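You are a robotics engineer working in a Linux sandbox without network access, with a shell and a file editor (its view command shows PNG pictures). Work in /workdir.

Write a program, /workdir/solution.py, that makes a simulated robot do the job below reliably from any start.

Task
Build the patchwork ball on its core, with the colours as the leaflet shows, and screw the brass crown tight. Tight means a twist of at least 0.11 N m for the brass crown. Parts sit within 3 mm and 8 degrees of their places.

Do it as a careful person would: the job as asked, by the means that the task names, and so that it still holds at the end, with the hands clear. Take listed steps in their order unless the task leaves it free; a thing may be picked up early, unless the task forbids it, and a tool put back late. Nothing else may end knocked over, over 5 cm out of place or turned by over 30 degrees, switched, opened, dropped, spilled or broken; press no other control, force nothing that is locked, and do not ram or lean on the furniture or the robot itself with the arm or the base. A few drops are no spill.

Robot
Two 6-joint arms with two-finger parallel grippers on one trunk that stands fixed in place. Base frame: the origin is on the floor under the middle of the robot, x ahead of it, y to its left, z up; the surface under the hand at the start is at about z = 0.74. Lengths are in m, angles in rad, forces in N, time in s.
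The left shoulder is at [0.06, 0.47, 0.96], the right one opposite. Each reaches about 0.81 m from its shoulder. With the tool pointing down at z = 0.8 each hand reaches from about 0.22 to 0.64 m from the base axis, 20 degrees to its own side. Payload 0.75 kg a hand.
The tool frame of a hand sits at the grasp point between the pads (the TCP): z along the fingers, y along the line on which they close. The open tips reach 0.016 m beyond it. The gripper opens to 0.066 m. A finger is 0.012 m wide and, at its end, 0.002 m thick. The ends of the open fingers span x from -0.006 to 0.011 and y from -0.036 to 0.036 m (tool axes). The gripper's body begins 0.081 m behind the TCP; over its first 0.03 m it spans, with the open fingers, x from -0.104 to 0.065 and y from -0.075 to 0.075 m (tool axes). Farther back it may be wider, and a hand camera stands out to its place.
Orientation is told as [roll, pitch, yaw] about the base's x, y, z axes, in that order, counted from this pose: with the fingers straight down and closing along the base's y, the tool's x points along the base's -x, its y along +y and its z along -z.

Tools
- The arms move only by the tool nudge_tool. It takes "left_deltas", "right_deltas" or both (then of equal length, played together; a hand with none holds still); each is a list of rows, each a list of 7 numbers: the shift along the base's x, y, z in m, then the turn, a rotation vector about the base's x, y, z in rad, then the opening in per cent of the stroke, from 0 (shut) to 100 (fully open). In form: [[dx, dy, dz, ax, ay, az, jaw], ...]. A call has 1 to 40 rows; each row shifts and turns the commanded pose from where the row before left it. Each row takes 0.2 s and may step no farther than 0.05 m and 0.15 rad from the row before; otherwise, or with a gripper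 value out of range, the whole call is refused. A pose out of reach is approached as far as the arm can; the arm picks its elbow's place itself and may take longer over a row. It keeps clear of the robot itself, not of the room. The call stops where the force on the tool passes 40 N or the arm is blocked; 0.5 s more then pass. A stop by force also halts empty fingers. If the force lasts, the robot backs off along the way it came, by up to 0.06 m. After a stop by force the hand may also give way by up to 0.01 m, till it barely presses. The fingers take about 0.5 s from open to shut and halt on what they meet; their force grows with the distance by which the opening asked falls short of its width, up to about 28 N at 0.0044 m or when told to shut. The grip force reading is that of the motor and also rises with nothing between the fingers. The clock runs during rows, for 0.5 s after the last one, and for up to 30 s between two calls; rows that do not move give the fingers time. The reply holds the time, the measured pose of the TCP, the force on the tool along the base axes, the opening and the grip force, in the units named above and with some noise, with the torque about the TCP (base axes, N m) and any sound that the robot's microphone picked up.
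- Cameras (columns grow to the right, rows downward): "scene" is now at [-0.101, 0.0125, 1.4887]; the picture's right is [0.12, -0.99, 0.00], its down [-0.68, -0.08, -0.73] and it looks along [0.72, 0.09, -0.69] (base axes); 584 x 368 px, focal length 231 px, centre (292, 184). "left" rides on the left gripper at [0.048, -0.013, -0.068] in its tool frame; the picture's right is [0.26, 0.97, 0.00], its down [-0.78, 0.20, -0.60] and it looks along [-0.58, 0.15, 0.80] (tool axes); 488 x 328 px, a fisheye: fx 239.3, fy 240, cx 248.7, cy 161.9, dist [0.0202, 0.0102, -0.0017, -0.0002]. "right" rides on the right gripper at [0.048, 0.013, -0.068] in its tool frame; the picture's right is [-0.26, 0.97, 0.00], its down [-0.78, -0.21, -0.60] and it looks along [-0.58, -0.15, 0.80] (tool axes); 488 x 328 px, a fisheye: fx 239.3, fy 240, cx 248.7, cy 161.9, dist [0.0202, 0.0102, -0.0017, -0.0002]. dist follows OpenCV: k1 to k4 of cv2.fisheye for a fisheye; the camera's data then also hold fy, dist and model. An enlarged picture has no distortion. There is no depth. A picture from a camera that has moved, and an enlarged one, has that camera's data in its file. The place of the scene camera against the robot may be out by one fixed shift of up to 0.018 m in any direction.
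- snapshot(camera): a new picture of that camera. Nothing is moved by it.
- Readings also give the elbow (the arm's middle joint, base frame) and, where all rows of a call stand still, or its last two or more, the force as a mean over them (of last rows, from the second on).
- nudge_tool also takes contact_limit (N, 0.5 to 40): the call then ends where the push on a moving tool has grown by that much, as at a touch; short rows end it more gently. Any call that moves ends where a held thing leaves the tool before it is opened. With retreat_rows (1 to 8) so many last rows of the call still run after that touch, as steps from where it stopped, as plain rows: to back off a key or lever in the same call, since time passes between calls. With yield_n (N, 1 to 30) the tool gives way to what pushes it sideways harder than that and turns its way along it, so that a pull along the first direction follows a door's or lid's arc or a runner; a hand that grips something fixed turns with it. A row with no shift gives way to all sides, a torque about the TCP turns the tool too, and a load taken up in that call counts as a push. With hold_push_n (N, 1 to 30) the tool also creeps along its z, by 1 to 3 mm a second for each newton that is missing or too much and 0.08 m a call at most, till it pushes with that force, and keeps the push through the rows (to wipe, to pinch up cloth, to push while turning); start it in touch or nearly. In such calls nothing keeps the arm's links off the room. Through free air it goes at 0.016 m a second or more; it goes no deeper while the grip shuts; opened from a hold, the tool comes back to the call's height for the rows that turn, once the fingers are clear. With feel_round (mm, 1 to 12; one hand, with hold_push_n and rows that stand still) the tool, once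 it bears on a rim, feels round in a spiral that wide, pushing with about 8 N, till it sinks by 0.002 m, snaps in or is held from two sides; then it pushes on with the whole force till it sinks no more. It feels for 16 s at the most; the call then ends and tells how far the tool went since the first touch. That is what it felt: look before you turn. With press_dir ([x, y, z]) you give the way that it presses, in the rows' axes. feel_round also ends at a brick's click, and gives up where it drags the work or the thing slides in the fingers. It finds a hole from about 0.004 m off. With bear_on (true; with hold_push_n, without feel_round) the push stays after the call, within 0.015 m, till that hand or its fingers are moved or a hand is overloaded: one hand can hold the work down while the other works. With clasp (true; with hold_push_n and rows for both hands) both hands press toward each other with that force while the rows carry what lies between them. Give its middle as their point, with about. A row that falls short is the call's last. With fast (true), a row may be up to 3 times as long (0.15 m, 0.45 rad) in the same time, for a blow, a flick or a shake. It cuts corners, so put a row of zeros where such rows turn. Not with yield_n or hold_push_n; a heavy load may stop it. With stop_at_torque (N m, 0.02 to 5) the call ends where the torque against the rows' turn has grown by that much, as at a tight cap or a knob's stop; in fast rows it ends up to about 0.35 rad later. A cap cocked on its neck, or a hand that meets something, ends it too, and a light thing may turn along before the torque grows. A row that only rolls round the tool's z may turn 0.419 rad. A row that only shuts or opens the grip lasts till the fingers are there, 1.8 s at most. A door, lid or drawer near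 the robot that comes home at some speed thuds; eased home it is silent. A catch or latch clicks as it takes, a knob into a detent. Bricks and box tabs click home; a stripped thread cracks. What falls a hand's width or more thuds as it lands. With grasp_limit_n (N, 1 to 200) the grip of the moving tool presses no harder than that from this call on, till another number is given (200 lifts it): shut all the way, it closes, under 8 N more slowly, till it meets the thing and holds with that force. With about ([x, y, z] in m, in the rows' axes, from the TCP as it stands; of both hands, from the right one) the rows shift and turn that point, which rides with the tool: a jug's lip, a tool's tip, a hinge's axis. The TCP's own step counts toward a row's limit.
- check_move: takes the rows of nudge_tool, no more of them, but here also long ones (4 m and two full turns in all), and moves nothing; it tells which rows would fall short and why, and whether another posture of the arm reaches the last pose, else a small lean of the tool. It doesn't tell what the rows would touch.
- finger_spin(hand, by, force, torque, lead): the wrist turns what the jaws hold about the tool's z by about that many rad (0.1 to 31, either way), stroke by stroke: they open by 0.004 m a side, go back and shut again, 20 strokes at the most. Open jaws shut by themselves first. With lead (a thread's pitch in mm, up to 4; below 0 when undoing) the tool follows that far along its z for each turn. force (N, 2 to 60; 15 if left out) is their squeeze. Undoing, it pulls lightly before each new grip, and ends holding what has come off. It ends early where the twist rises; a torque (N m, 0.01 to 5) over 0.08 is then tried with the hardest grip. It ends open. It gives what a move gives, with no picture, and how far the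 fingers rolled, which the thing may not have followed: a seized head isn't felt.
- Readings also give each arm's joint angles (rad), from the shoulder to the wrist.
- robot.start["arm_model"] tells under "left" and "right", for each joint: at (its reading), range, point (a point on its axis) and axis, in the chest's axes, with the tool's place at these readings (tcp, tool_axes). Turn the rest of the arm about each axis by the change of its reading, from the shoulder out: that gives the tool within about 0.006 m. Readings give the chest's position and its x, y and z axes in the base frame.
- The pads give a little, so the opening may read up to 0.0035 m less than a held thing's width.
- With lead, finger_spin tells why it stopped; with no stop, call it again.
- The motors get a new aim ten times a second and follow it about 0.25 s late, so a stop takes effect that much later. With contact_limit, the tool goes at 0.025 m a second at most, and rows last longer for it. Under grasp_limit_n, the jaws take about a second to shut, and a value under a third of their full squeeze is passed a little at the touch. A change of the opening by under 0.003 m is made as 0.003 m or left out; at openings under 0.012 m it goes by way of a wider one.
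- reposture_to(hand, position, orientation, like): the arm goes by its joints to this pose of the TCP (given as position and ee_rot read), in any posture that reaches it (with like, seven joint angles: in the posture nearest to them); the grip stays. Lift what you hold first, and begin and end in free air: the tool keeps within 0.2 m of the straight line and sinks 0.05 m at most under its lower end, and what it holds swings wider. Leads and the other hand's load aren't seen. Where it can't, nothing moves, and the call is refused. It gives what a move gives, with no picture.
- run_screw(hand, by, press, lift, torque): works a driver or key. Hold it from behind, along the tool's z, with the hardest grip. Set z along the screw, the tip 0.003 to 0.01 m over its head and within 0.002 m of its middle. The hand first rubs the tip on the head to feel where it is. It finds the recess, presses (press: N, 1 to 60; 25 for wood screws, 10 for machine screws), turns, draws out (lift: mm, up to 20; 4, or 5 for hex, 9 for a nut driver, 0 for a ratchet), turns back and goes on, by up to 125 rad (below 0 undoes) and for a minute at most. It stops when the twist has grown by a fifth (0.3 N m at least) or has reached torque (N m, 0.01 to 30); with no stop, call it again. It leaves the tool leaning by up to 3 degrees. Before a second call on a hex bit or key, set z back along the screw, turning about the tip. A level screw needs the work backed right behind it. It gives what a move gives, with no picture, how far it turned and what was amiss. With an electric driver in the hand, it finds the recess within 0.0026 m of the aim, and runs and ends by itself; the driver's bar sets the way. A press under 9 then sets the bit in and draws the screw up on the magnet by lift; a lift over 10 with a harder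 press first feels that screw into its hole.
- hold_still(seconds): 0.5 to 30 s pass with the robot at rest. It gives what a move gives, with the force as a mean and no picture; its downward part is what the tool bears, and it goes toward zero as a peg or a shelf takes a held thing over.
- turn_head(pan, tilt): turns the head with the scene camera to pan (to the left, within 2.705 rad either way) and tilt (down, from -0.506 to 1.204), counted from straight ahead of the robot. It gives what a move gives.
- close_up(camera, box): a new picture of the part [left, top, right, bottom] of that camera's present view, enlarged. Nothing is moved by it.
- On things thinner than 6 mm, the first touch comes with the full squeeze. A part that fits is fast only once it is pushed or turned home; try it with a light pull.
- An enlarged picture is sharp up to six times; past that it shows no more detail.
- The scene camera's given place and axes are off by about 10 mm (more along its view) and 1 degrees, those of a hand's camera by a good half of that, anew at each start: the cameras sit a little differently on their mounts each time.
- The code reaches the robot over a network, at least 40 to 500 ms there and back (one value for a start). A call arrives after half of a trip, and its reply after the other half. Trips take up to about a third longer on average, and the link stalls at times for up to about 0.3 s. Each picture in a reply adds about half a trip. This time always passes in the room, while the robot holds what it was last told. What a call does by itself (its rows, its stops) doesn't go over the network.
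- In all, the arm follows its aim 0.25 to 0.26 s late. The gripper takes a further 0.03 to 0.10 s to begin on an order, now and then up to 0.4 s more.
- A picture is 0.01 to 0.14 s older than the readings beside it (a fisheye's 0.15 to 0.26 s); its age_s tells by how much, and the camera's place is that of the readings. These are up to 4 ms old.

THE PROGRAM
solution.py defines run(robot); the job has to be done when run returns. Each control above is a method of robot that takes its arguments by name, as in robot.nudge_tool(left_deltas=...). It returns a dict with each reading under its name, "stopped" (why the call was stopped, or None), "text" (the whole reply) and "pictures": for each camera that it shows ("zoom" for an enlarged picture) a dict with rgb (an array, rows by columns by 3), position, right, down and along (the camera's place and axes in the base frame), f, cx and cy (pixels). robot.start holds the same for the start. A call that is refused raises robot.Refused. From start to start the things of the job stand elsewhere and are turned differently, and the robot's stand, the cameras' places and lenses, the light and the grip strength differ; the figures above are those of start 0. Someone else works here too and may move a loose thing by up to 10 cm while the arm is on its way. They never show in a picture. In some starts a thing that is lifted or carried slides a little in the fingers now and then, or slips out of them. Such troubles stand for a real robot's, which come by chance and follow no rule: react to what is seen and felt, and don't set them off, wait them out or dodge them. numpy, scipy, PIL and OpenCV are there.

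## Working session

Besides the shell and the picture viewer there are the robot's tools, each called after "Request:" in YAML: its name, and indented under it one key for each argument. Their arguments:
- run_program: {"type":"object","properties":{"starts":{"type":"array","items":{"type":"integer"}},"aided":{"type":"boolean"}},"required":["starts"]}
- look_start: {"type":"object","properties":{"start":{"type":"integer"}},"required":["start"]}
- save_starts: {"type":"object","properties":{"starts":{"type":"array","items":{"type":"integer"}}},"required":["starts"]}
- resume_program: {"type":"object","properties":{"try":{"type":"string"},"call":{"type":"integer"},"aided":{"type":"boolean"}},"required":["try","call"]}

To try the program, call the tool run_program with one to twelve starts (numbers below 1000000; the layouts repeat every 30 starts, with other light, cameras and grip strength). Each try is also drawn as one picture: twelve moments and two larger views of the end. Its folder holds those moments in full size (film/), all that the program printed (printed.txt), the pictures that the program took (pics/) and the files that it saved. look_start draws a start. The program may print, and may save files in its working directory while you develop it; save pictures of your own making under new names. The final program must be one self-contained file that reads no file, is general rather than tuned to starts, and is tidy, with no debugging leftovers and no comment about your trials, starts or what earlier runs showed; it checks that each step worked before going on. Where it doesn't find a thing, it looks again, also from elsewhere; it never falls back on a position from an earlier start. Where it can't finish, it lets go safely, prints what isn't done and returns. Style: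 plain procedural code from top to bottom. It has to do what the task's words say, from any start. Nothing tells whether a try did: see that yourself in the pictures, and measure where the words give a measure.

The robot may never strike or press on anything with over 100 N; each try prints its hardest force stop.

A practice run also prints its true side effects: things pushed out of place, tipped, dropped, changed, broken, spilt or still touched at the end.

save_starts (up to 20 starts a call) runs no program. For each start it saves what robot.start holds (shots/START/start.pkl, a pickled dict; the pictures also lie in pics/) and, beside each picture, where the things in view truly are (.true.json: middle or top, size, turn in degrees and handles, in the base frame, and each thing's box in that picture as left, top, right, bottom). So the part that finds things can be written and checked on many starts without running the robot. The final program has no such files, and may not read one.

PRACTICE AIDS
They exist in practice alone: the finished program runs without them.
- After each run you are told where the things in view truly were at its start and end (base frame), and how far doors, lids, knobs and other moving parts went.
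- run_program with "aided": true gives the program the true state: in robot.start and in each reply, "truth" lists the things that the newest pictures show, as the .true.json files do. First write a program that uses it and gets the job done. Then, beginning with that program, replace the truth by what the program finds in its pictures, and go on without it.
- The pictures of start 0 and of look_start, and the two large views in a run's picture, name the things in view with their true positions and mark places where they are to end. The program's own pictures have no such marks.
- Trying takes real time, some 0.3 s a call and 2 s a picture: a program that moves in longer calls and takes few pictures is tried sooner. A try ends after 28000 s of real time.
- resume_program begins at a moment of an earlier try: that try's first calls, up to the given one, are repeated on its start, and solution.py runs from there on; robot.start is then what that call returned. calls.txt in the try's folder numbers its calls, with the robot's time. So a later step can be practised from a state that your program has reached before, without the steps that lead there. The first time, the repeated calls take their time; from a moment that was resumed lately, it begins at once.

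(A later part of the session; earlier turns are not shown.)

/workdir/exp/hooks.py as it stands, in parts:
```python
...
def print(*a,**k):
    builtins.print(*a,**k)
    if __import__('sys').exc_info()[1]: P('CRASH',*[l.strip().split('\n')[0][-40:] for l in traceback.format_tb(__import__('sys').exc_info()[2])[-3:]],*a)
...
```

Request:
run_program:
  starts: [155,133,134,135,137,139,140,143,144,146,147,149]
  aided: false

```text
start 155: the program ran to its end; ended at 1540 s after 643 calls; force stops 0; side effects: none; picture: runs/063_start155/film.png
truly, at the start (base frame, m): ball core stand middle [0.439, -0.042, 0.81], turned 95.0 degrees; red ball segment middle [0.551, 0.219, 0.773], turned 172.0 degrees; blue ball segment middle [0.628, 0.127, 0.773], turned 172.0 degrees; cream ball segment middle [0.562, 0.298, 0.773], turned 172.0 degrees; red ball segment middle [0.651, 0.285, 0.773], turned 172.0 degrees; blue ball segment middle [0.64, 0.206, 0.773], turned 172.0 degrees; cream ball segment middle [0.539, 0.14, 0.773], turned 172.0 degrees; blue ball segment middle [0.669, -0.229, 0.761], turned -74.0 degrees; cream ball segment middle [0.617, -0.488, 0.761], turned 0.0 degrees; red ball segment middle [0.535, -0.159, 0.761], turned 159.0 degrees; blue ball segment middle [0.628, -0.093, 0.761], turned -18.0 degrees; cream ball segment middle [0.238, -0.323, 0.761], turned 171.0 degrees; red ball segment middle [0.408, -0.233, 0.761], turned -87.0 degrees; gold braid ring middle [0.556, -0.328, 0.768], turned -101.0 degrees; brass crown middle [0.641, 0.023, 0.756], turned 146.0 degrees; ring rest middle [0.556, -0.328, 0.752], turned -101.0 degrees
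truly, at the end (base frame, m): ball core stand middle [0.298, -0.001, 0.81], turned 87.0 degrees; red ball segment middle [0.327, 0.014, 0.797], turned 25.0 degrees; blue ball segment middle [0.297, -0.034, 0.797], turned -93.0 degrees; cream ball segment middle [0.326, -0.019, 0.797], turned -33.0 degrees; blue ball segment middle [0.268, -0.015, 0.849], turned -153.0 degrees; cream ball segment middle [0.296, -0.033, 0.849], turned -94.0 degrees; red ball segment middle [0.271, 0.017, 0.849], turned 147.0 degrees; blue ball segment middle [0.328, 0.014, 0.849], turned 26.0 degrees; cream ball segment middle [0.3, 0.032, 0.849], turned 86.0 degrees; red ball segment middle [0.325, -0.019, 0.849], turned -33.0 degrees; gold braid ring middle [0.299, -0.001, 0.823], turned -38.0 degrees; brass crown middle [0.298, -0.001, 0.886], turned 140.0 degrees
The ball is built and its crown is tight.

start 133: the program ran to its end; ended at 1267 s after 622 calls; force stops 1, the hardest at 40 N; side effects: none; picture: runs/063_start133/film.png
truly, at the start (base frame, m): ball core stand middle [0.44, -0.035, 0.81], turned 140.0 degrees; red ball segment middle [0.422, 0.186, 0.773], turned -163.0 degrees; blue ball segment middle [0.532, 0.136, 0.773], turned -163.0 degrees; cream ball segment middle [0.399, 0.263, 0.773], turned -163.0 degrees; red ball segment middle [0.485, 0.289, 0.773], turned -163.0 degrees; blue ball segment middle [0.508, 0.213, 0.773], turned -163.0 degrees; cream ball segment middle [0.446, 0.11, 0.773], turned -163.0 degrees; blue ball segment middle [0.427, -0.484, 0.761], turned 98.0 degrees; cream ball segment middle [0.447, -0.174, 0.761], turned 81.0 degrees; red ball segment middle [0.383, -0.342, 0.761], turned 74.0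 degrees; blue ball segment middle [0.594, -0.208, 0.761], turned 143.0 degrees; cream ball segment middle [0.602, -0.086, 0.761], turned 86.0 degrees; red ball segment middle [0.632, -0.502, 0.761], turned -72.0 degrees; gold braid ring middle [0.726, -0.254, 0.768], turned -76.0 degrees; brass crown middle [0.649, 0.332, 0.756], turned -73.0 degrees; segment peg board middle [0.479, 0.204, 0.757], turned -73.0 degrees
truly, at the end (base frame, m): ball core stand middle [0.289, 0.008, 0.81], turned 82.0 degrees; red ball segment middle [0.315, -0.012, 0.797], turned -39.0 degrees; blue ball segment middle [0.258, -0.004, 0.797], turned -159.0 degrees; cream ball segment middle [0.284, -0.024, 0.797], turned -98.0 degrees; blue ball segment middle [0.32, 0.02, 0.797], turned 20.0 degrees; cream ball segment middle [0.294, 0.041, 0.797], turned 82.0 degrees; blue ball segment middle [0.314, -0.012, 0.849], turned -39.0 degrees; cream ball segment middle [0.32, 0.02, 0.849], turned 20.0 degrees; red ball segment middle [0.294, 0.04, 0.849], turned 81.0 degrees; blue ball segment middle [0.263, 0.029, 0.849], turned 142.0 degrees; cream ball segment middle [0.258, -0.003, 0.849], turned -160.0 degrees; red ball segment middle [0.284, -0.024, 0.849], turned -99.0 degrees; gold braid ring middle [0.288, 0.008, 0.823], turned -82.0 degrees; brass crown middle [0.289, 0.008, 0.886], turned -154.0 degrees
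The ball is built and its crown is tight.

start 134: the program ran to its end; ended at 1404 s after 653 calls; force stops 0; side effects: none; picture: runs/063_start134/film.png
truly, at the start (base frame, m): ball core stand middle [0.591, -0.056, 0.81], turned 70.0 degrees; red ball segment middle [0.437, 0.179, 0.773], turned -169.0 degrees; blue ball segment middle [0.541, 0.117, 0.773], turned -169.0 degrees; cream ball segment middle [0.422, 0.258, 0.773], turned -169.0 degrees; red ball segment middle [0.511, 0.275, 0.773], turned -169.0 degrees; blue ball segment middle [0.526, 0.196, 0.773], turned -169.0 degrees; cream ball segment middle [0.452, 0.101, 0.773], turned -169.0 degrees; blue ball segment middle [0.626, -0.491, 0.761], turned 32.0 degrees; cream ball segment middle [0.684, -0.182, 0.761], turned -112.0 degrees; red ball segment middle [0.467, -0.244, 0.761], turned -150.0 degrees; blue ball segment middle [0.406, -0.088, 0.761], turned 70.0 degrees; cream ball segment middle [0.484, -0.361, 0.761], turned -3.0 degrees; red ball segment middle [0.342, -0.369, 0.761], turned 120.0 degrees; gold braid ring middle [0.669, -0.33, 0.768], turned -97.0 degrees; brass crown middle [0.651, 0.155, 0.756], turned 9.0 degrees; segment peg board middle [0.495, 0.19, 0.757], turned -79.0 degrees
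truly, at the end (base frame, m): ball core stand middle [0.28, 0.012, 0.81], turned 35.0 degrees; red ball segment middle [0.253, -0.007, 0.797], turned -145.0 degrees; blue ball segment middle [0.283, -0.021, 0.797], turned -86.0 degrees; cream ball segment middle [0.25, 0.026, 0.797], turned 155.0 degrees; red ball segment middle [0.307, 0.03, 0.797], turned 34.0 degrees; blue ball segment middle [0.277, 0.044, 0.797], turned 95.0 degrees; cream ball segment middle [0.31, -0.003, 0.797], turned -27.0 degrees; blue ball segment middle [0.253, -0.007, 0.849], turned -145.0 degrees; cream ball segment middle [0.282, -0.021, 0.849], turned -85.0 degrees; red ball segment middle [0.25, 0.026, 0.849], turned 156.0 degrees; blue ball segment middle [0.307, 0.031, 0.849], turned 35.0 degrees; cream ball segment middle [0.278, 0.045, 0.849], turned 94.0 degrees; red ball segment middle [0.31, -0.002, 0.849], turned -25.0 degrees; gold braid ring middle [0.28, 0.012, 0.823], turned 161.0 degrees; brass crown middle [0.28, 0.012, 0.886], turned 164.0 degrees
The ball is built and its crown is tight.

start 135: the program ran to its end; ended at 1890 s after 790 calls; force stops 0; side effects: none; picture: runs/063_start135/film.png
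truly, at the start (base frame, m): ball core stand middle [0.634, 0.142, 0.81], turned 171.0 degrees; red ball segment middle [0.453, 0.366, 0.773], turned 179.0 degrees; blue ball segment middle [0.542, 0.285, 0.773], turned 179.0 degrees; cream ball segment middle [0.454, 0.446, 0.773], turned 179.0 degrees; red ball segment middle [0.544, 0.445, 0.773], turned 179.0 degrees; blue ball segment middle [0.543, 0.365, 0.773], turned 179.0 degrees; cream ball segment middle [0.452, 0.286, 0.773], turned 179.0 degrees; blue ball segment middle [0.346, 0.029, 0.761], turned -119.0 degrees; cream ball segment middle [0.574, -0.273, 0.761], turned -97.0 degrees; red ball segment middle [0.421, 0.111, 0.761], turned 139.0 degrees; blue ball segment middle [0.518, 0.148, 0.761], turned -81.0 degrees; cream ball segment middle [0.47, -0.052, 0.761], turned 0.0 degrees; red ball segment middle [0.302, -0.171, 0.761], turned -123.0 degrees; gold braid ring middle [0.644, -0.128, 0.768], turned -81.0 degrees; brass crown middle [0.622, 0.536, 0.756], turned 180.0 degrees; segment peg board middle [0.512, 0.365, 0.757], turned -91.0 degrees
truly, at the end (base frame, m): ball core stand middle [0.279, 0.003, 0.81], turned 138.0 degrees; red ball segment middle [0.256, 0.026, 0.797], turned 136.0 degrees; blue ball segment middle [0.248, -0.006, 0.797], turned -164.0 degrees; cream ball segment middle [0.287, 0.036, 0.797], turned 76.0 degrees; red ball segment middle [0.304, -0.019, 0.797], turned -42.0 degrees; blue ball segment middle [0.311, 0.013, 0.797], turned 17.0 degrees; cream ball segment middle [0.272, -0.029, 0.797], turned -103.0 degrees; blue ball segment middle [0.256, 0.026, 0.849], turned 137.0 degrees; cream ball segment middle [0.311, 0.013, 0.849], turned 17.0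 degrees; red ball segment middle [0.287, 0.036, 0.849], turned 77.0 degrees; blue ball segment middle [0.304, -0.019, 0.849], turned -43.0 degrees; cream ball segment middle [0.248, -0.006, 0.849], turned -163.0 degrees; red ball segment middle [0.272, -0.028, 0.849], turned -104.0 degrees; gold braid ring middle [0.28, 0.004, 0.823], turned -96.0 degrees; brass crown middle [0.279, 0.003, 0.886], turned -148.0 degrees; segment peg board middle [0.506, 0.366, 0.757], turned -90.0 degrees
The ball is built and its crown is tight.

start 137: the program ran to its end; ended at 887 s after 516 calls; force stops 0; side effects: none; picture: runs/063_start137/film.png
truly, at the start (base frame, m): ball core stand middle [0.472, -0.031, 0.81], turned -2.0 degrees; red ball segment middle [0.529, 0.264, 0.773], turned 171.0 degrees; blue ball segment middle [0.605, 0.17, 0.773], turned 171.0 degrees; cream ball segment middle [0.542, 0.343, 0.773], turned 171.0 degrees; red ball segment middle [0.631, 0.328, 0.773], turned 171.0 degrees; blue ball segment middle [0.618, 0.249, 0.773], turned 171.0 degrees; cream ball segment middle [0.516, 0.185, 0.773], turned 171.0 degrees; blue ball segment middle [0.396, -0.146, 0.761], turned 86.0 degrees; cream ball segment middle [0.419, -0.242, 0.761], turned -15.0 degrees; red ball segment middle [0.324, 0.04, 0.761], turned -72.0 degrees; blue ball segment middle [0.625, 0.012, 0.761], turned 140.0 degrees; cream ball segment middle [0.641, -0.104, 0.761], turned -162.0 degrees; red ball segment middle [0.535, -0.374, 0.761], turned 16.0 degrees; gold braid ring middle [0.67, -0.219, 0.768], turned -103.0 degrees; brass crown middle [0.373, 0.201, 0.756], turned -20.0 degrees; segment peg board middle [0.587, 0.254, 0.757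], turned -99.0 degrees
truly, at the end (base frame, m): ball core stand middle [0.294, -0.003, 0.81], turned 0.0 degrees; red ball segment middle [0.261, -0.003, 0.797], turned -180.0 degrees; blue ball segment middle [0.277, -0.031, 0.797], turned -121.0 degrees; red ball segment middle [0.327, -0.004, 0.797], turned -2.0 degrees; blue ball segment middle [0.311, 0.025, 0.797], turned 60.0 degrees; cream ball segment middle [0.31, -0.032, 0.797], turned -61.0 degrees; blue ball segment middle [0.327, -0.002, 0.849], turned 1.0 degrees; cream ball segment middle [0.419, -0.242, 0.761], turned -15.0 degrees; red ball segment middle [0.455, 0.466, 0.761], turned -180.0 degrees; blue ball segment middle [0.638, 0.009, 0.761], turned 167.0 degrees; cream ball segment middle [0.461, -0.467, 0.761], turned -150.0 degrees; red ball segment middle [0.535, -0.374, 0.761], turned 16.0 degrees; gold braid ring middle [0.293, -0.003, 0.823], turned 8.0 degrees; brass crown middle [0.373, 0.201, 0.756], turned -20.0 degrees
Stopped: the blue part can't be found. Not yet fitted: crown, red, blue, cream, red, cream.

start 139: the program ran to its end; ended at 1620 s after 664 calls; force stops 0; side effects: none; picture: runs/063_start139/film.png
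truly, at the start (base frame, m): ball core stand middle [0.579, 0.047, 0.81], turned -174.0 degrees; red ball segment middle [0.35, 0.292, 0.773], turned -172.0 degrees; blue ball segment middle [0.45, 0.225, 0.773], turned -172.0 degrees; cream ball segment middle [0.34, 0.371, 0.773], turned -172.0 degrees; red ball segment middle [0.429, 0.383, 0.773], turned -172.0 degrees; blue ball segment middle [0.44, 0.304, 0.773], turned -172.0 degrees; cream ball segment middle [0.361, 0.213, 0.773], turned -172.0 degrees; blue ball segment middle [0.481, -0.115, 0.761], turned -20.0 degrees; cream ball segment middle [0.31, -0.185, 0.761], turned 135.0 degrees; red ball segment middle [0.432, 0.01, 0.761], turned 99.0 degrees; blue ball segment middle [0.691, 0.102, 0.761], turned 163.0 degrees; cream ball segment middle [0.49, -0.197, 0.761], turned 94.0 degrees; red ball segment middle [0.517, -0.316, 0.761], turned -82.0 degrees; gold braid ring middle [0.648, -0.103, 0.768], turned -83.0 degrees; brass crown middle [0.665, 0.468, 0.756], turned 49.0 degrees; segment peg board middle [0.409, 0.3, 0.757], turned -82.0 degrees
truly, at the end (base frame, m): ball core stand middle [0.286, 0.006, 0.81], turned 172.0 degrees; red ball segment middle [0.253, 0.01, 0.797], turned 172.0 degrees; blue ball segment middle [0.265, -0.02, 0.797], turned -128.0 degrees; cream ball segment middle [0.273, 0.037, 0.797], turned 111.0 degrees; red ball segment middle [0.318, 0.001, 0.797], turned -8.0 degrees; blue ball segment middle [0.306, 0.032, 0.797], turned 53.0 degrees; cream ball segment middle [0.298, -0.024, 0.797], turned -68.0 degrees; blue ball segment middle [0.318, 0.001, 0.849], turned -9.0 degrees; cream ball segment middle [0.306, 0.031, 0.849], turned 51.0 degrees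; red ball segment middle [0.273, 0.037, 0.849], turned 112.0 degrees; blue ball segment middle [0.253, 0.011, 0.849], turned 172.0 degrees; cream ball segment middle [0.264, -0.02, 0.849], turned -130.0 degrees; red ball segment middle [0.297, -0.025, 0.849], turned -68.0 degrees; gold braid ring middle [0.285, 0.005, 0.823], turned 22.0 degrees; brass crown middle [0.286, 0.006, 0.886], turned -18.0 degrees; segment peg board middle [0.406, 0.305, 0.757], turned -82.0 degrees
The ball is built and its crown is tight.

start 140: the program ran to its end; ended at 1462 s after 787 calls; force stops 0; side effects: none; picture: runs/063_start140/film.png
truly, at the start (base frame, m): ball core stand middle [0.641, 0.135, 0.81], turned 175.0 degrees; red ball segment middle [0.376, 0.375, 0.773], turned 164.0 degrees; blue ball segment middle [0.441, 0.274, 0.773], turned 164.0 degrees; cream ball segment middle [0.397, 0.452, 0.773], turned 164.0 degrees; red ball segment middle [0.484, 0.428, 0.773], turned 164.0 degrees; blue ball segment middle [0.463, 0.351, 0.773], turned 164.0 degrees; cream ball segment middle [0.355, 0.298, 0.773], turned 164.0 degrees; blue ball segment middle [0.534, 0.108, 0.761], turned 169.0 degrees; cream ball segment middle [0.34, -0.151, 0.761], turned 5.0 degrees; red ball segment middle [0.514, -0.26, 0.761], turned -17.0 degrees; blue ball segment middle [0.426, 0.13, 0.761], turned -13.0 degrees; cream ball segment middle [0.395, -0.049, 0.761], turned -12.0 degrees; red ball segment middle [0.654, -0.282, 0.761], turned -50.0 degrees; gold braid ring middle [0.588, -0.13, 0.768], turned -84.0 degrees; brass crown middle [0.675, 0.369, 0.756], turned 97.0 degrees; segment peg board middle [0.433, 0.359, 0.757], turned -106.0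 degrees
truly, at the end (base frame, m): ball core stand middle [0.282, 0.008, 0.81], turned 151.0 degrees; red ball segment middle [0.253, -0.009, 0.797], turned -149.0 degrees; blue ball segment middle [0.282, -0.025, 0.797], turned -90.0 degrees; cream ball segment middle [0.253, 0.024, 0.797], turned 151.0 degrees; red ball segment middle [0.31, 0.025, 0.797], turned 29.0 degrees; blue ball segment middle [0.282, 0.041, 0.797], turned 90.0 degrees; cream ball segment middle [0.31, -0.009, 0.797], turned -30.0 degrees; blue ball segment middle [0.253, -0.008, 0.849], turned -150.0 degrees; cream ball segment middle [0.282, 0.041, 0.849], turned 89.0 degrees; red ball segment middle [0.253, 0.024, 0.849], turned 151.0 degrees; blue ball segment middle [0.31, 0.024, 0.849], turned 29.0 degrees; cream ball segment middle [0.282, -0.025, 0.849], turned -89.0 degrees; red ball segment middle [0.31, -0.008, 0.849], turned -30.0 degrees; gold braid ring middle [0.281, 0.008, 0.823], turned 123.0 degrees; brass crown middle [0.282, 0.008, 0.886], turned 78.0 degrees; segment peg board middle [0.432, 0.36, 0.757], turned -106.0 degrees
The ball is built and its crown is tight.

start 143: the program ran to its end; ended at 1229 s after 572 calls; force stops 0; side effects: none; picture: runs/063_start143/film.png
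truly, at the start (base frame, m): ball core stand middle [0.513, 0.076, 0.81], turned -26.0 degrees; red ball segment middle [0.494, 0.32, 0.773], turned 175.0 degrees; blue ball segment middle [0.576, 0.232, 0.773], turned 175.0 degrees; cream ball segment middle [0.502, 0.4, 0.773], turned 175.0 degrees; red ball segment middle [0.591, 0.392, 0.773], turned 175.0 degrees; blue ball segment middle [0.584, 0.312, 0.773], turned 175.0 degrees; cream ball segment middle [0.487, 0.241, 0.773], turned 175.0 degrees; blue ball segment middle [0.47, -0.404, 0.761], turned -28.0 degrees; cream ball segment middle [0.692, -0.107, 0.761], turned 101.0 degrees; red ball segment middle [0.463, -0.19, 0.761], turned -32.0 degrees; blue ball segment middle [0.364, 0.043, 0.761], turned -154.0 degrees; cream ball segment middle [0.68, 0.109, 0.761], turned 9.0 degrees; red ball segment middle [0.597, -0.277, 0.761], turned 178.0 degrees; gold braid ring middle [0.573, -0.086, 0.768], turned -92.0 degrees; brass crown middle [0.709, 0.254, 0.756], turned -163.0 degrees; segment peg board middle [0.553, 0.315, 0.757], turned -95.0 degrees
truly, at the end (base frame, m): ball core stand middle [0.277, 0.0, 0.81], turned -28.0 degrees; red ball segment middle [0.249, -0.017, 0.797], turned -148.0 degrees; blue ball segment middle [0.278, -0.033, 0.797], turned -89.0 degrees; cream ball segment middle [0.248, 0.016, 0.797], turned 152.0 degrees; red ball segment middle [0.305, 0.018, 0.797], turned 33.0 degrees; blue ball segment middle [0.276, 0.033, 0.797], turned 93.0 degrees; cream ball segment middle [0.306, -0.016, 0.797], turned -28.0 degrees; blue ball segment middle [0.248, -0.016, 0.849], turned -154.0 degrees; cream ball segment middle [0.63, -0.136, 0.77], turned -172.0 degrees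; red ball segment middle [0.463, -0.19, 0.761], turned -32.0 degrees; blue ball segment middle [0.305, 0.017, 0.849], turned 31.0 degrees; cream ball segment middle [0.276, 0.033, 0.849], turned 89.0 degrees; red ball segment middle [0.597, -0.277, 0.761], turned 178.0 degrees; gold braid ring middle [0.277, 0.0, 0.823], turned -55.0 degrees; brass crown middle [0.709, 0.254, 0.756], turned -163.0 degrees
Stopped: the cream part can't be found. Not yet fitted: crown, red, cream, red.

start 144: the program ran to its end; ended at 787 s after 442 calls; force stops 0; side effects: none; picture: runs/063_start144/film.png
truly, at the start (base frame, m): ball core stand middle [0.546, -0.017, 0.81], turned 67.0 degrees; red ball segment middle [0.431, 0.205, 0.773], turned 176.0 degrees; blue ball segment middle [0.514, 0.118, 0.773], turned 176.0 degrees; cream ball segment middle [0.437, 0.284, 0.773], turned 176.0 degrees; red ball segment middle [0.527, 0.278, 0.773], turned 176.0 degrees; blue ball segment middle [0.52, 0.198, 0.773], turned 176.0 degrees; cream ball segment middle [0.425, 0.125, 0.773], turned 176.0 degrees; blue ball segment middle [0.373, -0.049, 0.761], turned -81.0 degrees; cream ball segment middle [0.697, -0.145, 0.761], turned 96.0 degrees; red ball segment middle [0.517, -0.169, 0.761], turned -15.0 degrees; blue ball segment middle [0.778, -0.411, 0.761], turned 164.0 degrees; cream ball segment middle [0.669, -0.401, 0.761], turned -86.0 degrees; red ball segment middle [0.337, -0.298, 0.761], turned 144.0 degrees; gold braid ring middle [0.64, -0.256, 0.768], turned -82.0 degrees; brass crown middle [0.645, 0.159, 0.756], turned 105.0 degrees; segment peg board middle [0.49, 0.2, 0.757], turned -94.0 degrees
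truly, at the end (base frame, m): ball core stand middle [0.288, -0.003, 0.81], turned 68.0 degrees; red ball segment middle [0.255, -0.008, 0.797], turned -171.0 degrees; blue ball segment middle [0.3, 0.028, 0.797], turned 69.0 degrees; red ball segment middle [0.321, 0.001, 0.797], turned 7.0 degrees; blue ball segment middle [0.276, -0.034, 0.797], turned -112.0 degrees; cream ball segment middle [0.308, -0.029, 0.797], turned -51.0 degrees; blue ball segment middle [0.321, 0.002, 0.849], turned 9.0 degrees; cream ball segment middle [0.697, -0.145, 0.761], turned 96.0 degrees; red ball segment middle [0.449, -0.352, 0.761], turned -179.0 degrees; blue ball segment middle [0.628, -0.253, 0.774], turned -154.0 degrees; cream ball segment middle [0.669, -0.401, 0.761], turned -86.0 degrees; red ball segment middle [0.337, -0.298, 0.761], turned 144.0 degrees; gold braid ring middle [0.288, -0.003, 0.823], turned 131.0 degrees; brass crown middle [0.645, 0.159, 0.756], turned 105.0 degrees
Stopped: the blue part can't be found. Not yet fitted: crown, red, cream, red, blue, cream.

start 146: the program ran to its end; ended at 1271 s after 635 calls; force stops 0; side effects: none; picture: runs/063_start146/film.png
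truly, at the start (base frame, m): ball core stand middle [0.567, 0.035, 0.81], turned 28.0 degrees; red ball segment middle [0.416, 0.275, 0.773], turned 178.0 degrees; blue ball segment middle [0.503, 0.191, 0.773], turned 178.0 degrees; cream ball segment middle [0.42, 0.354, 0.773], turned 178.0 degrees; red ball segment middle [0.51, 0.351, 0.773], turned 178.0 degrees; blue ball segment middle [0.506, 0.271, 0.773], turned 178.0 degrees; cream ball segment middle [0.413, 0.195, 0.773], turned 178.0 degrees; blue ball segment middle [0.658, -0.388, 0.761], turned -23.0 degrees; cream ball segment middle [0.391, -0.063, 0.761], turned -115.0 degrees; red ball segment middle [0.379, -0.252, 0.761], turned -33.0 degrees; blue ball segment middle [0.478, -0.107, 0.761], turned 92.0 degrees; cream ball segment middle [0.543, -0.337, 0.761], turned 62.0 degrees; red ball segment middle [0.359, -0.369, 0.761], turned -96.0 degrees; gold braid ring middle [0.655, -0.18, 0.768], turned -108.0 degrees; brass crown middle [0.645, 0.324, 0.756], turned -136.0 degrees; ring rest middle [0.655, -0.18, 0.752], turned -108.0 degrees
truly, at the end (base frame, m): ball core stand middle [0.31, 0.007, 0.81], turned 21.0 degrees; red ball segment middle [0.279, -0.004, 0.797], turned -159.0 degrees; blue ball segment middle [0.316, 0.04, 0.797], turned 81.0 degrees; cream ball segment middle [0.285, 0.028, 0.797], turned 140.0 degrees; red ball segment middle [0.341, 0.019, 0.797], turned 20.0 degrees; blue ball segment middle [0.305, -0.026, 0.797], turned -98.0 degrees; cream ball segment middle [0.335, -0.013, 0.797], turned -39.0 degrees; blue ball segment middle [0.341, 0.019, 0.849], turned 21.0 degrees; cream ball segment middle [0.305, -0.025, 0.849], turned -99.0 degrees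; red ball segment middle [0.336, -0.013, 0.849], turned -39.0 degrees; blue ball segment middle [0.279, -0.004, 0.849], turned -159.0 degrees; cream ball segment middle [0.316, 0.039, 0.849], turned 80.0 degrees; red ball segment middle [0.285, 0.028, 0.849], turned 140.0 degrees; gold braid ring middle [0.31, 0.007, 0.823], turned 12.0 degrees; brass crown middle [0.31, 0.007, 0.886], turned -158.0 degrees
The ball is built and its crown is tight.

start 147: the program ran to its end; ended at 1728 s after 818 calls; force stops 0; side effects: none; picture: runs/063_start147/film.png
truly, at the start (base frame, m): ball core stand middle [0.647, 0.152, 0.81], turned 172.0 degrees; red ball segment middle [0.395, 0.245, 0.773], turned -179.0 degrees; blue ball segment middle [0.486, 0.166, 0.773], turned -179.0 degrees; cream ball segment middle [0.394, 0.325, 0.773], turned -179.0 degrees; red ball segment middle [0.484, 0.326, 0.773], turned -179.0 degrees; blue ball segment middle [0.485, 0.246, 0.773], turned -179.0 degrees; cream ball segment middle [0.396, 0.165, 0.773], turned -179.0 degrees; blue ball segment middle [0.693, -0.201, 0.761], turned 34.0 degrees; cream ball segment middle [0.653, 0.041, 0.761], turned -79.0 degrees; red ball segment middle [0.556, -0.006, 0.761], turned -123.0 degrees; blue ball segment middle [0.425, -0.085, 0.761], turned -61.0 degrees; cream ball segment middle [0.498, 0.076, 0.761], turned 2.0 degrees; red ball segment middle [0.501, -0.272, 0.761], turned 74.0 degrees; gold braid ring middle [0.568, -0.153, 0.768], turned -70.0 degrees; brass crown middle [0.631, 0.361, 0.756], turned -125.0 degrees; segment peg board middle [0.454, 0.246, 0.757], turned -89.0 degrees
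truly, at the end (base frame, m): ball core stand middle [0.277, 0.013, 0.81], turned 124.0 degrees; red ball segment middle [0.295, -0.014, 0.797], turned -57.0 degrees; cream ball segment middle [0.262, -0.016, 0.797], turned -117.0 degrees; red ball segment middle [0.259, 0.041, 0.797], turned 123.0 degrees; blue ball segment middle [0.244, 0.011, 0.797], turned -175.0 degrees; cream ball segment middle [0.292, 0.043, 0.797], turned 62.0 degrees; blue ball segment middle [0.259, 0.041, 0.849], turned 122.0 degrees; cream ball segment middle [0.31, 0.015, 0.849], turned 2.0 degrees; red ball segment middle [0.292, 0.042, 0.849], turned 62.0 degrees; blue ball segment middle [0.295, -0.014, 0.849], turned -57.0 degrees; cream ball segment middle [0.244, 0.012, 0.849], turned -179.0 degrees; red ball segment middle [0.262, -0.016, 0.849], turned -118.0 degrees; gold braid ring middle [0.277, 0.014, 0.823], turned 68.0 degrees; brass crown middle [0.277, 0.013, 0.886], turned -89.0 degrees; yellow fabric tile middle [0.42, -0.816, 0.752], turned -3.0 degrees
The ball is built and its crown is tight.

start 149: the program ran to its end; ended at 1362 s after 678 calls; force stops 0; side effects: none; picture: runs/063_start149/film.png
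truly, at the start (base frame, m): ball core stand middle [0.432, 0.064, 0.81], turned -138.0 degrees; red ball segment middle [0.384, 0.304, 0.773], turned -166.0 degrees; blue ball segment middle [0.491, 0.25, 0.773], turned -166.0 degrees; cream ball segment middle [0.364, 0.382, 0.773], turned -166.0 degrees; red ball segment middle [0.451, 0.404, 0.773], turned -166.0 degrees; blue ball segment middle [0.471, 0.327, 0.773], turned -166.0 degrees; cream ball segment middle [0.404, 0.227, 0.773], turned -166.0 degrees; blue ball segment middle [0.64, -0.045, 0.761], turned 1.0 degrees; cream ball segment middle [0.547, -0.136, 0.761], turned -5.0 degrees; red ball segment middle [0.422, -0.069, 0.761], turned 13.0 degrees; blue ball segment middle [0.594, -0.262, 0.761], turned -45.0 degrees; cream ball segment middle [0.535, -0.431, 0.761], turned 104.0 degrees; red ball segment middle [0.47, -0.211, 0.761], turned -95.0 degrees; gold braid ring middle [0.665, -0.15, 0.768], turned -90.0 degrees; brass crown middle [0.594, 0.04, 0.756], turned -95.0 degrees; yellow fabric tile middle [0.42, -0.866, 0.752], turned -3.0 degrees
truly, at the end (base frame, m): ball core stand middle [0.29, 0.011, 0.81], turned -153.0 degrees; red ball segment middle [0.26, -0.004, 0.797], turned -152.0 degrees; blue ball segment middle [0.291, 0.045, 0.797], turned 87.0 degrees; cream ball segment middle [0.317, -0.007, 0.797], turned -35.0 degrees; red ball segment middle [0.32, 0.026, 0.797], turned 24.0 degrees; blue ball segment middle [0.288, -0.022, 0.797], turned -94.0 degrees; cream ball segment middle [0.262, 0.03, 0.797], turned 147.0 degrees; blue ball segment middle [0.319, 0.026, 0.849], turned 25.0 degrees; cream ball segment middle [0.293, 0.044, 0.849], turned 84.0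 degrees; red ball segment middle [0.317, -0.007, 0.849], turned -34.0 degrees; blue ball segment middle [0.259, -0.003, 0.849], turned -154.0 degrees; cream ball segment middle [0.287, -0.021, 0.849], turned -95.0 degrees; red ball segment middle [0.262, 0.03, 0.849], turned 147.0 degrees; gold braid ring middle [0.29, 0.012, 0.823], turned -63.0 degrees; brass crown middle [0.29, 0.011, 0.886], turned -128.0 degrees; segment peg board middle [0.439, 0.321, 0.757], turned -75.0 degrees
The ball is built and its crown is tight.
```

```bash
cd /workdir && for s in 137 143 144; do ls runs/063_start$s/pics | wc -l; ls runs/063_start$s/pics | tail -2; done; python3 - <<'E'
import cv2,glob,json,numpy as np
rows=[]
for s in (137,143,144):
    fs=sorted(glob.glob(f'runs/063_start{s}/pics/*.png'),key=lambda p:int(p.split('/')[-1].split('_')[0]))
    z=[f for f in fs if 'zoom' in f][-6:]
    im=[cv2.imread(f) for f in z]; print(z[0],im[0].shape)
    m=np.vstack([np.hstack(im[:3]),np.hstack(im[3:])]); cv2.imwrite(f'pics/m{s}.png',m)
    h,w=m.shape[:2]; rows.append(cv2.resize(m[:int(h*.62),int(w*.3):int(w*.85)],None,fx=.8,fy=.8))
W=min(r.shape[1] for r in rows); cv2.imwrite('pics/a.png',np.vstack([r[:,:W] for r in rows]))
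E
```

```text
414
564_zoom.json
564_zoom.png
434
625_zoom.json
625_zoom.png
354
489_zoom.json
489_zoom.png
runs/063_start137/pics/559_zoom.png (368, 584, 3)
runs/063_start143/pics/620_zoom.png (368, 584, 3)
runs/063_start144/pics/484_zoom.png (368, 584, 3)
```

View /workdir/pics/a.png

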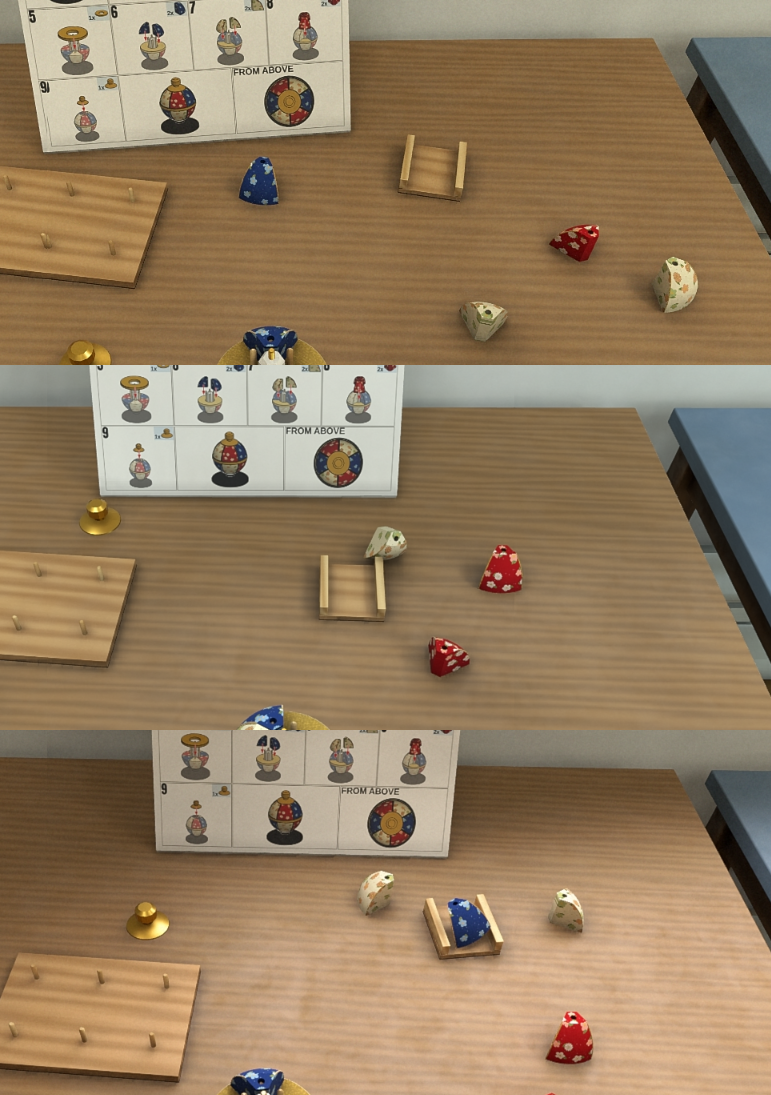

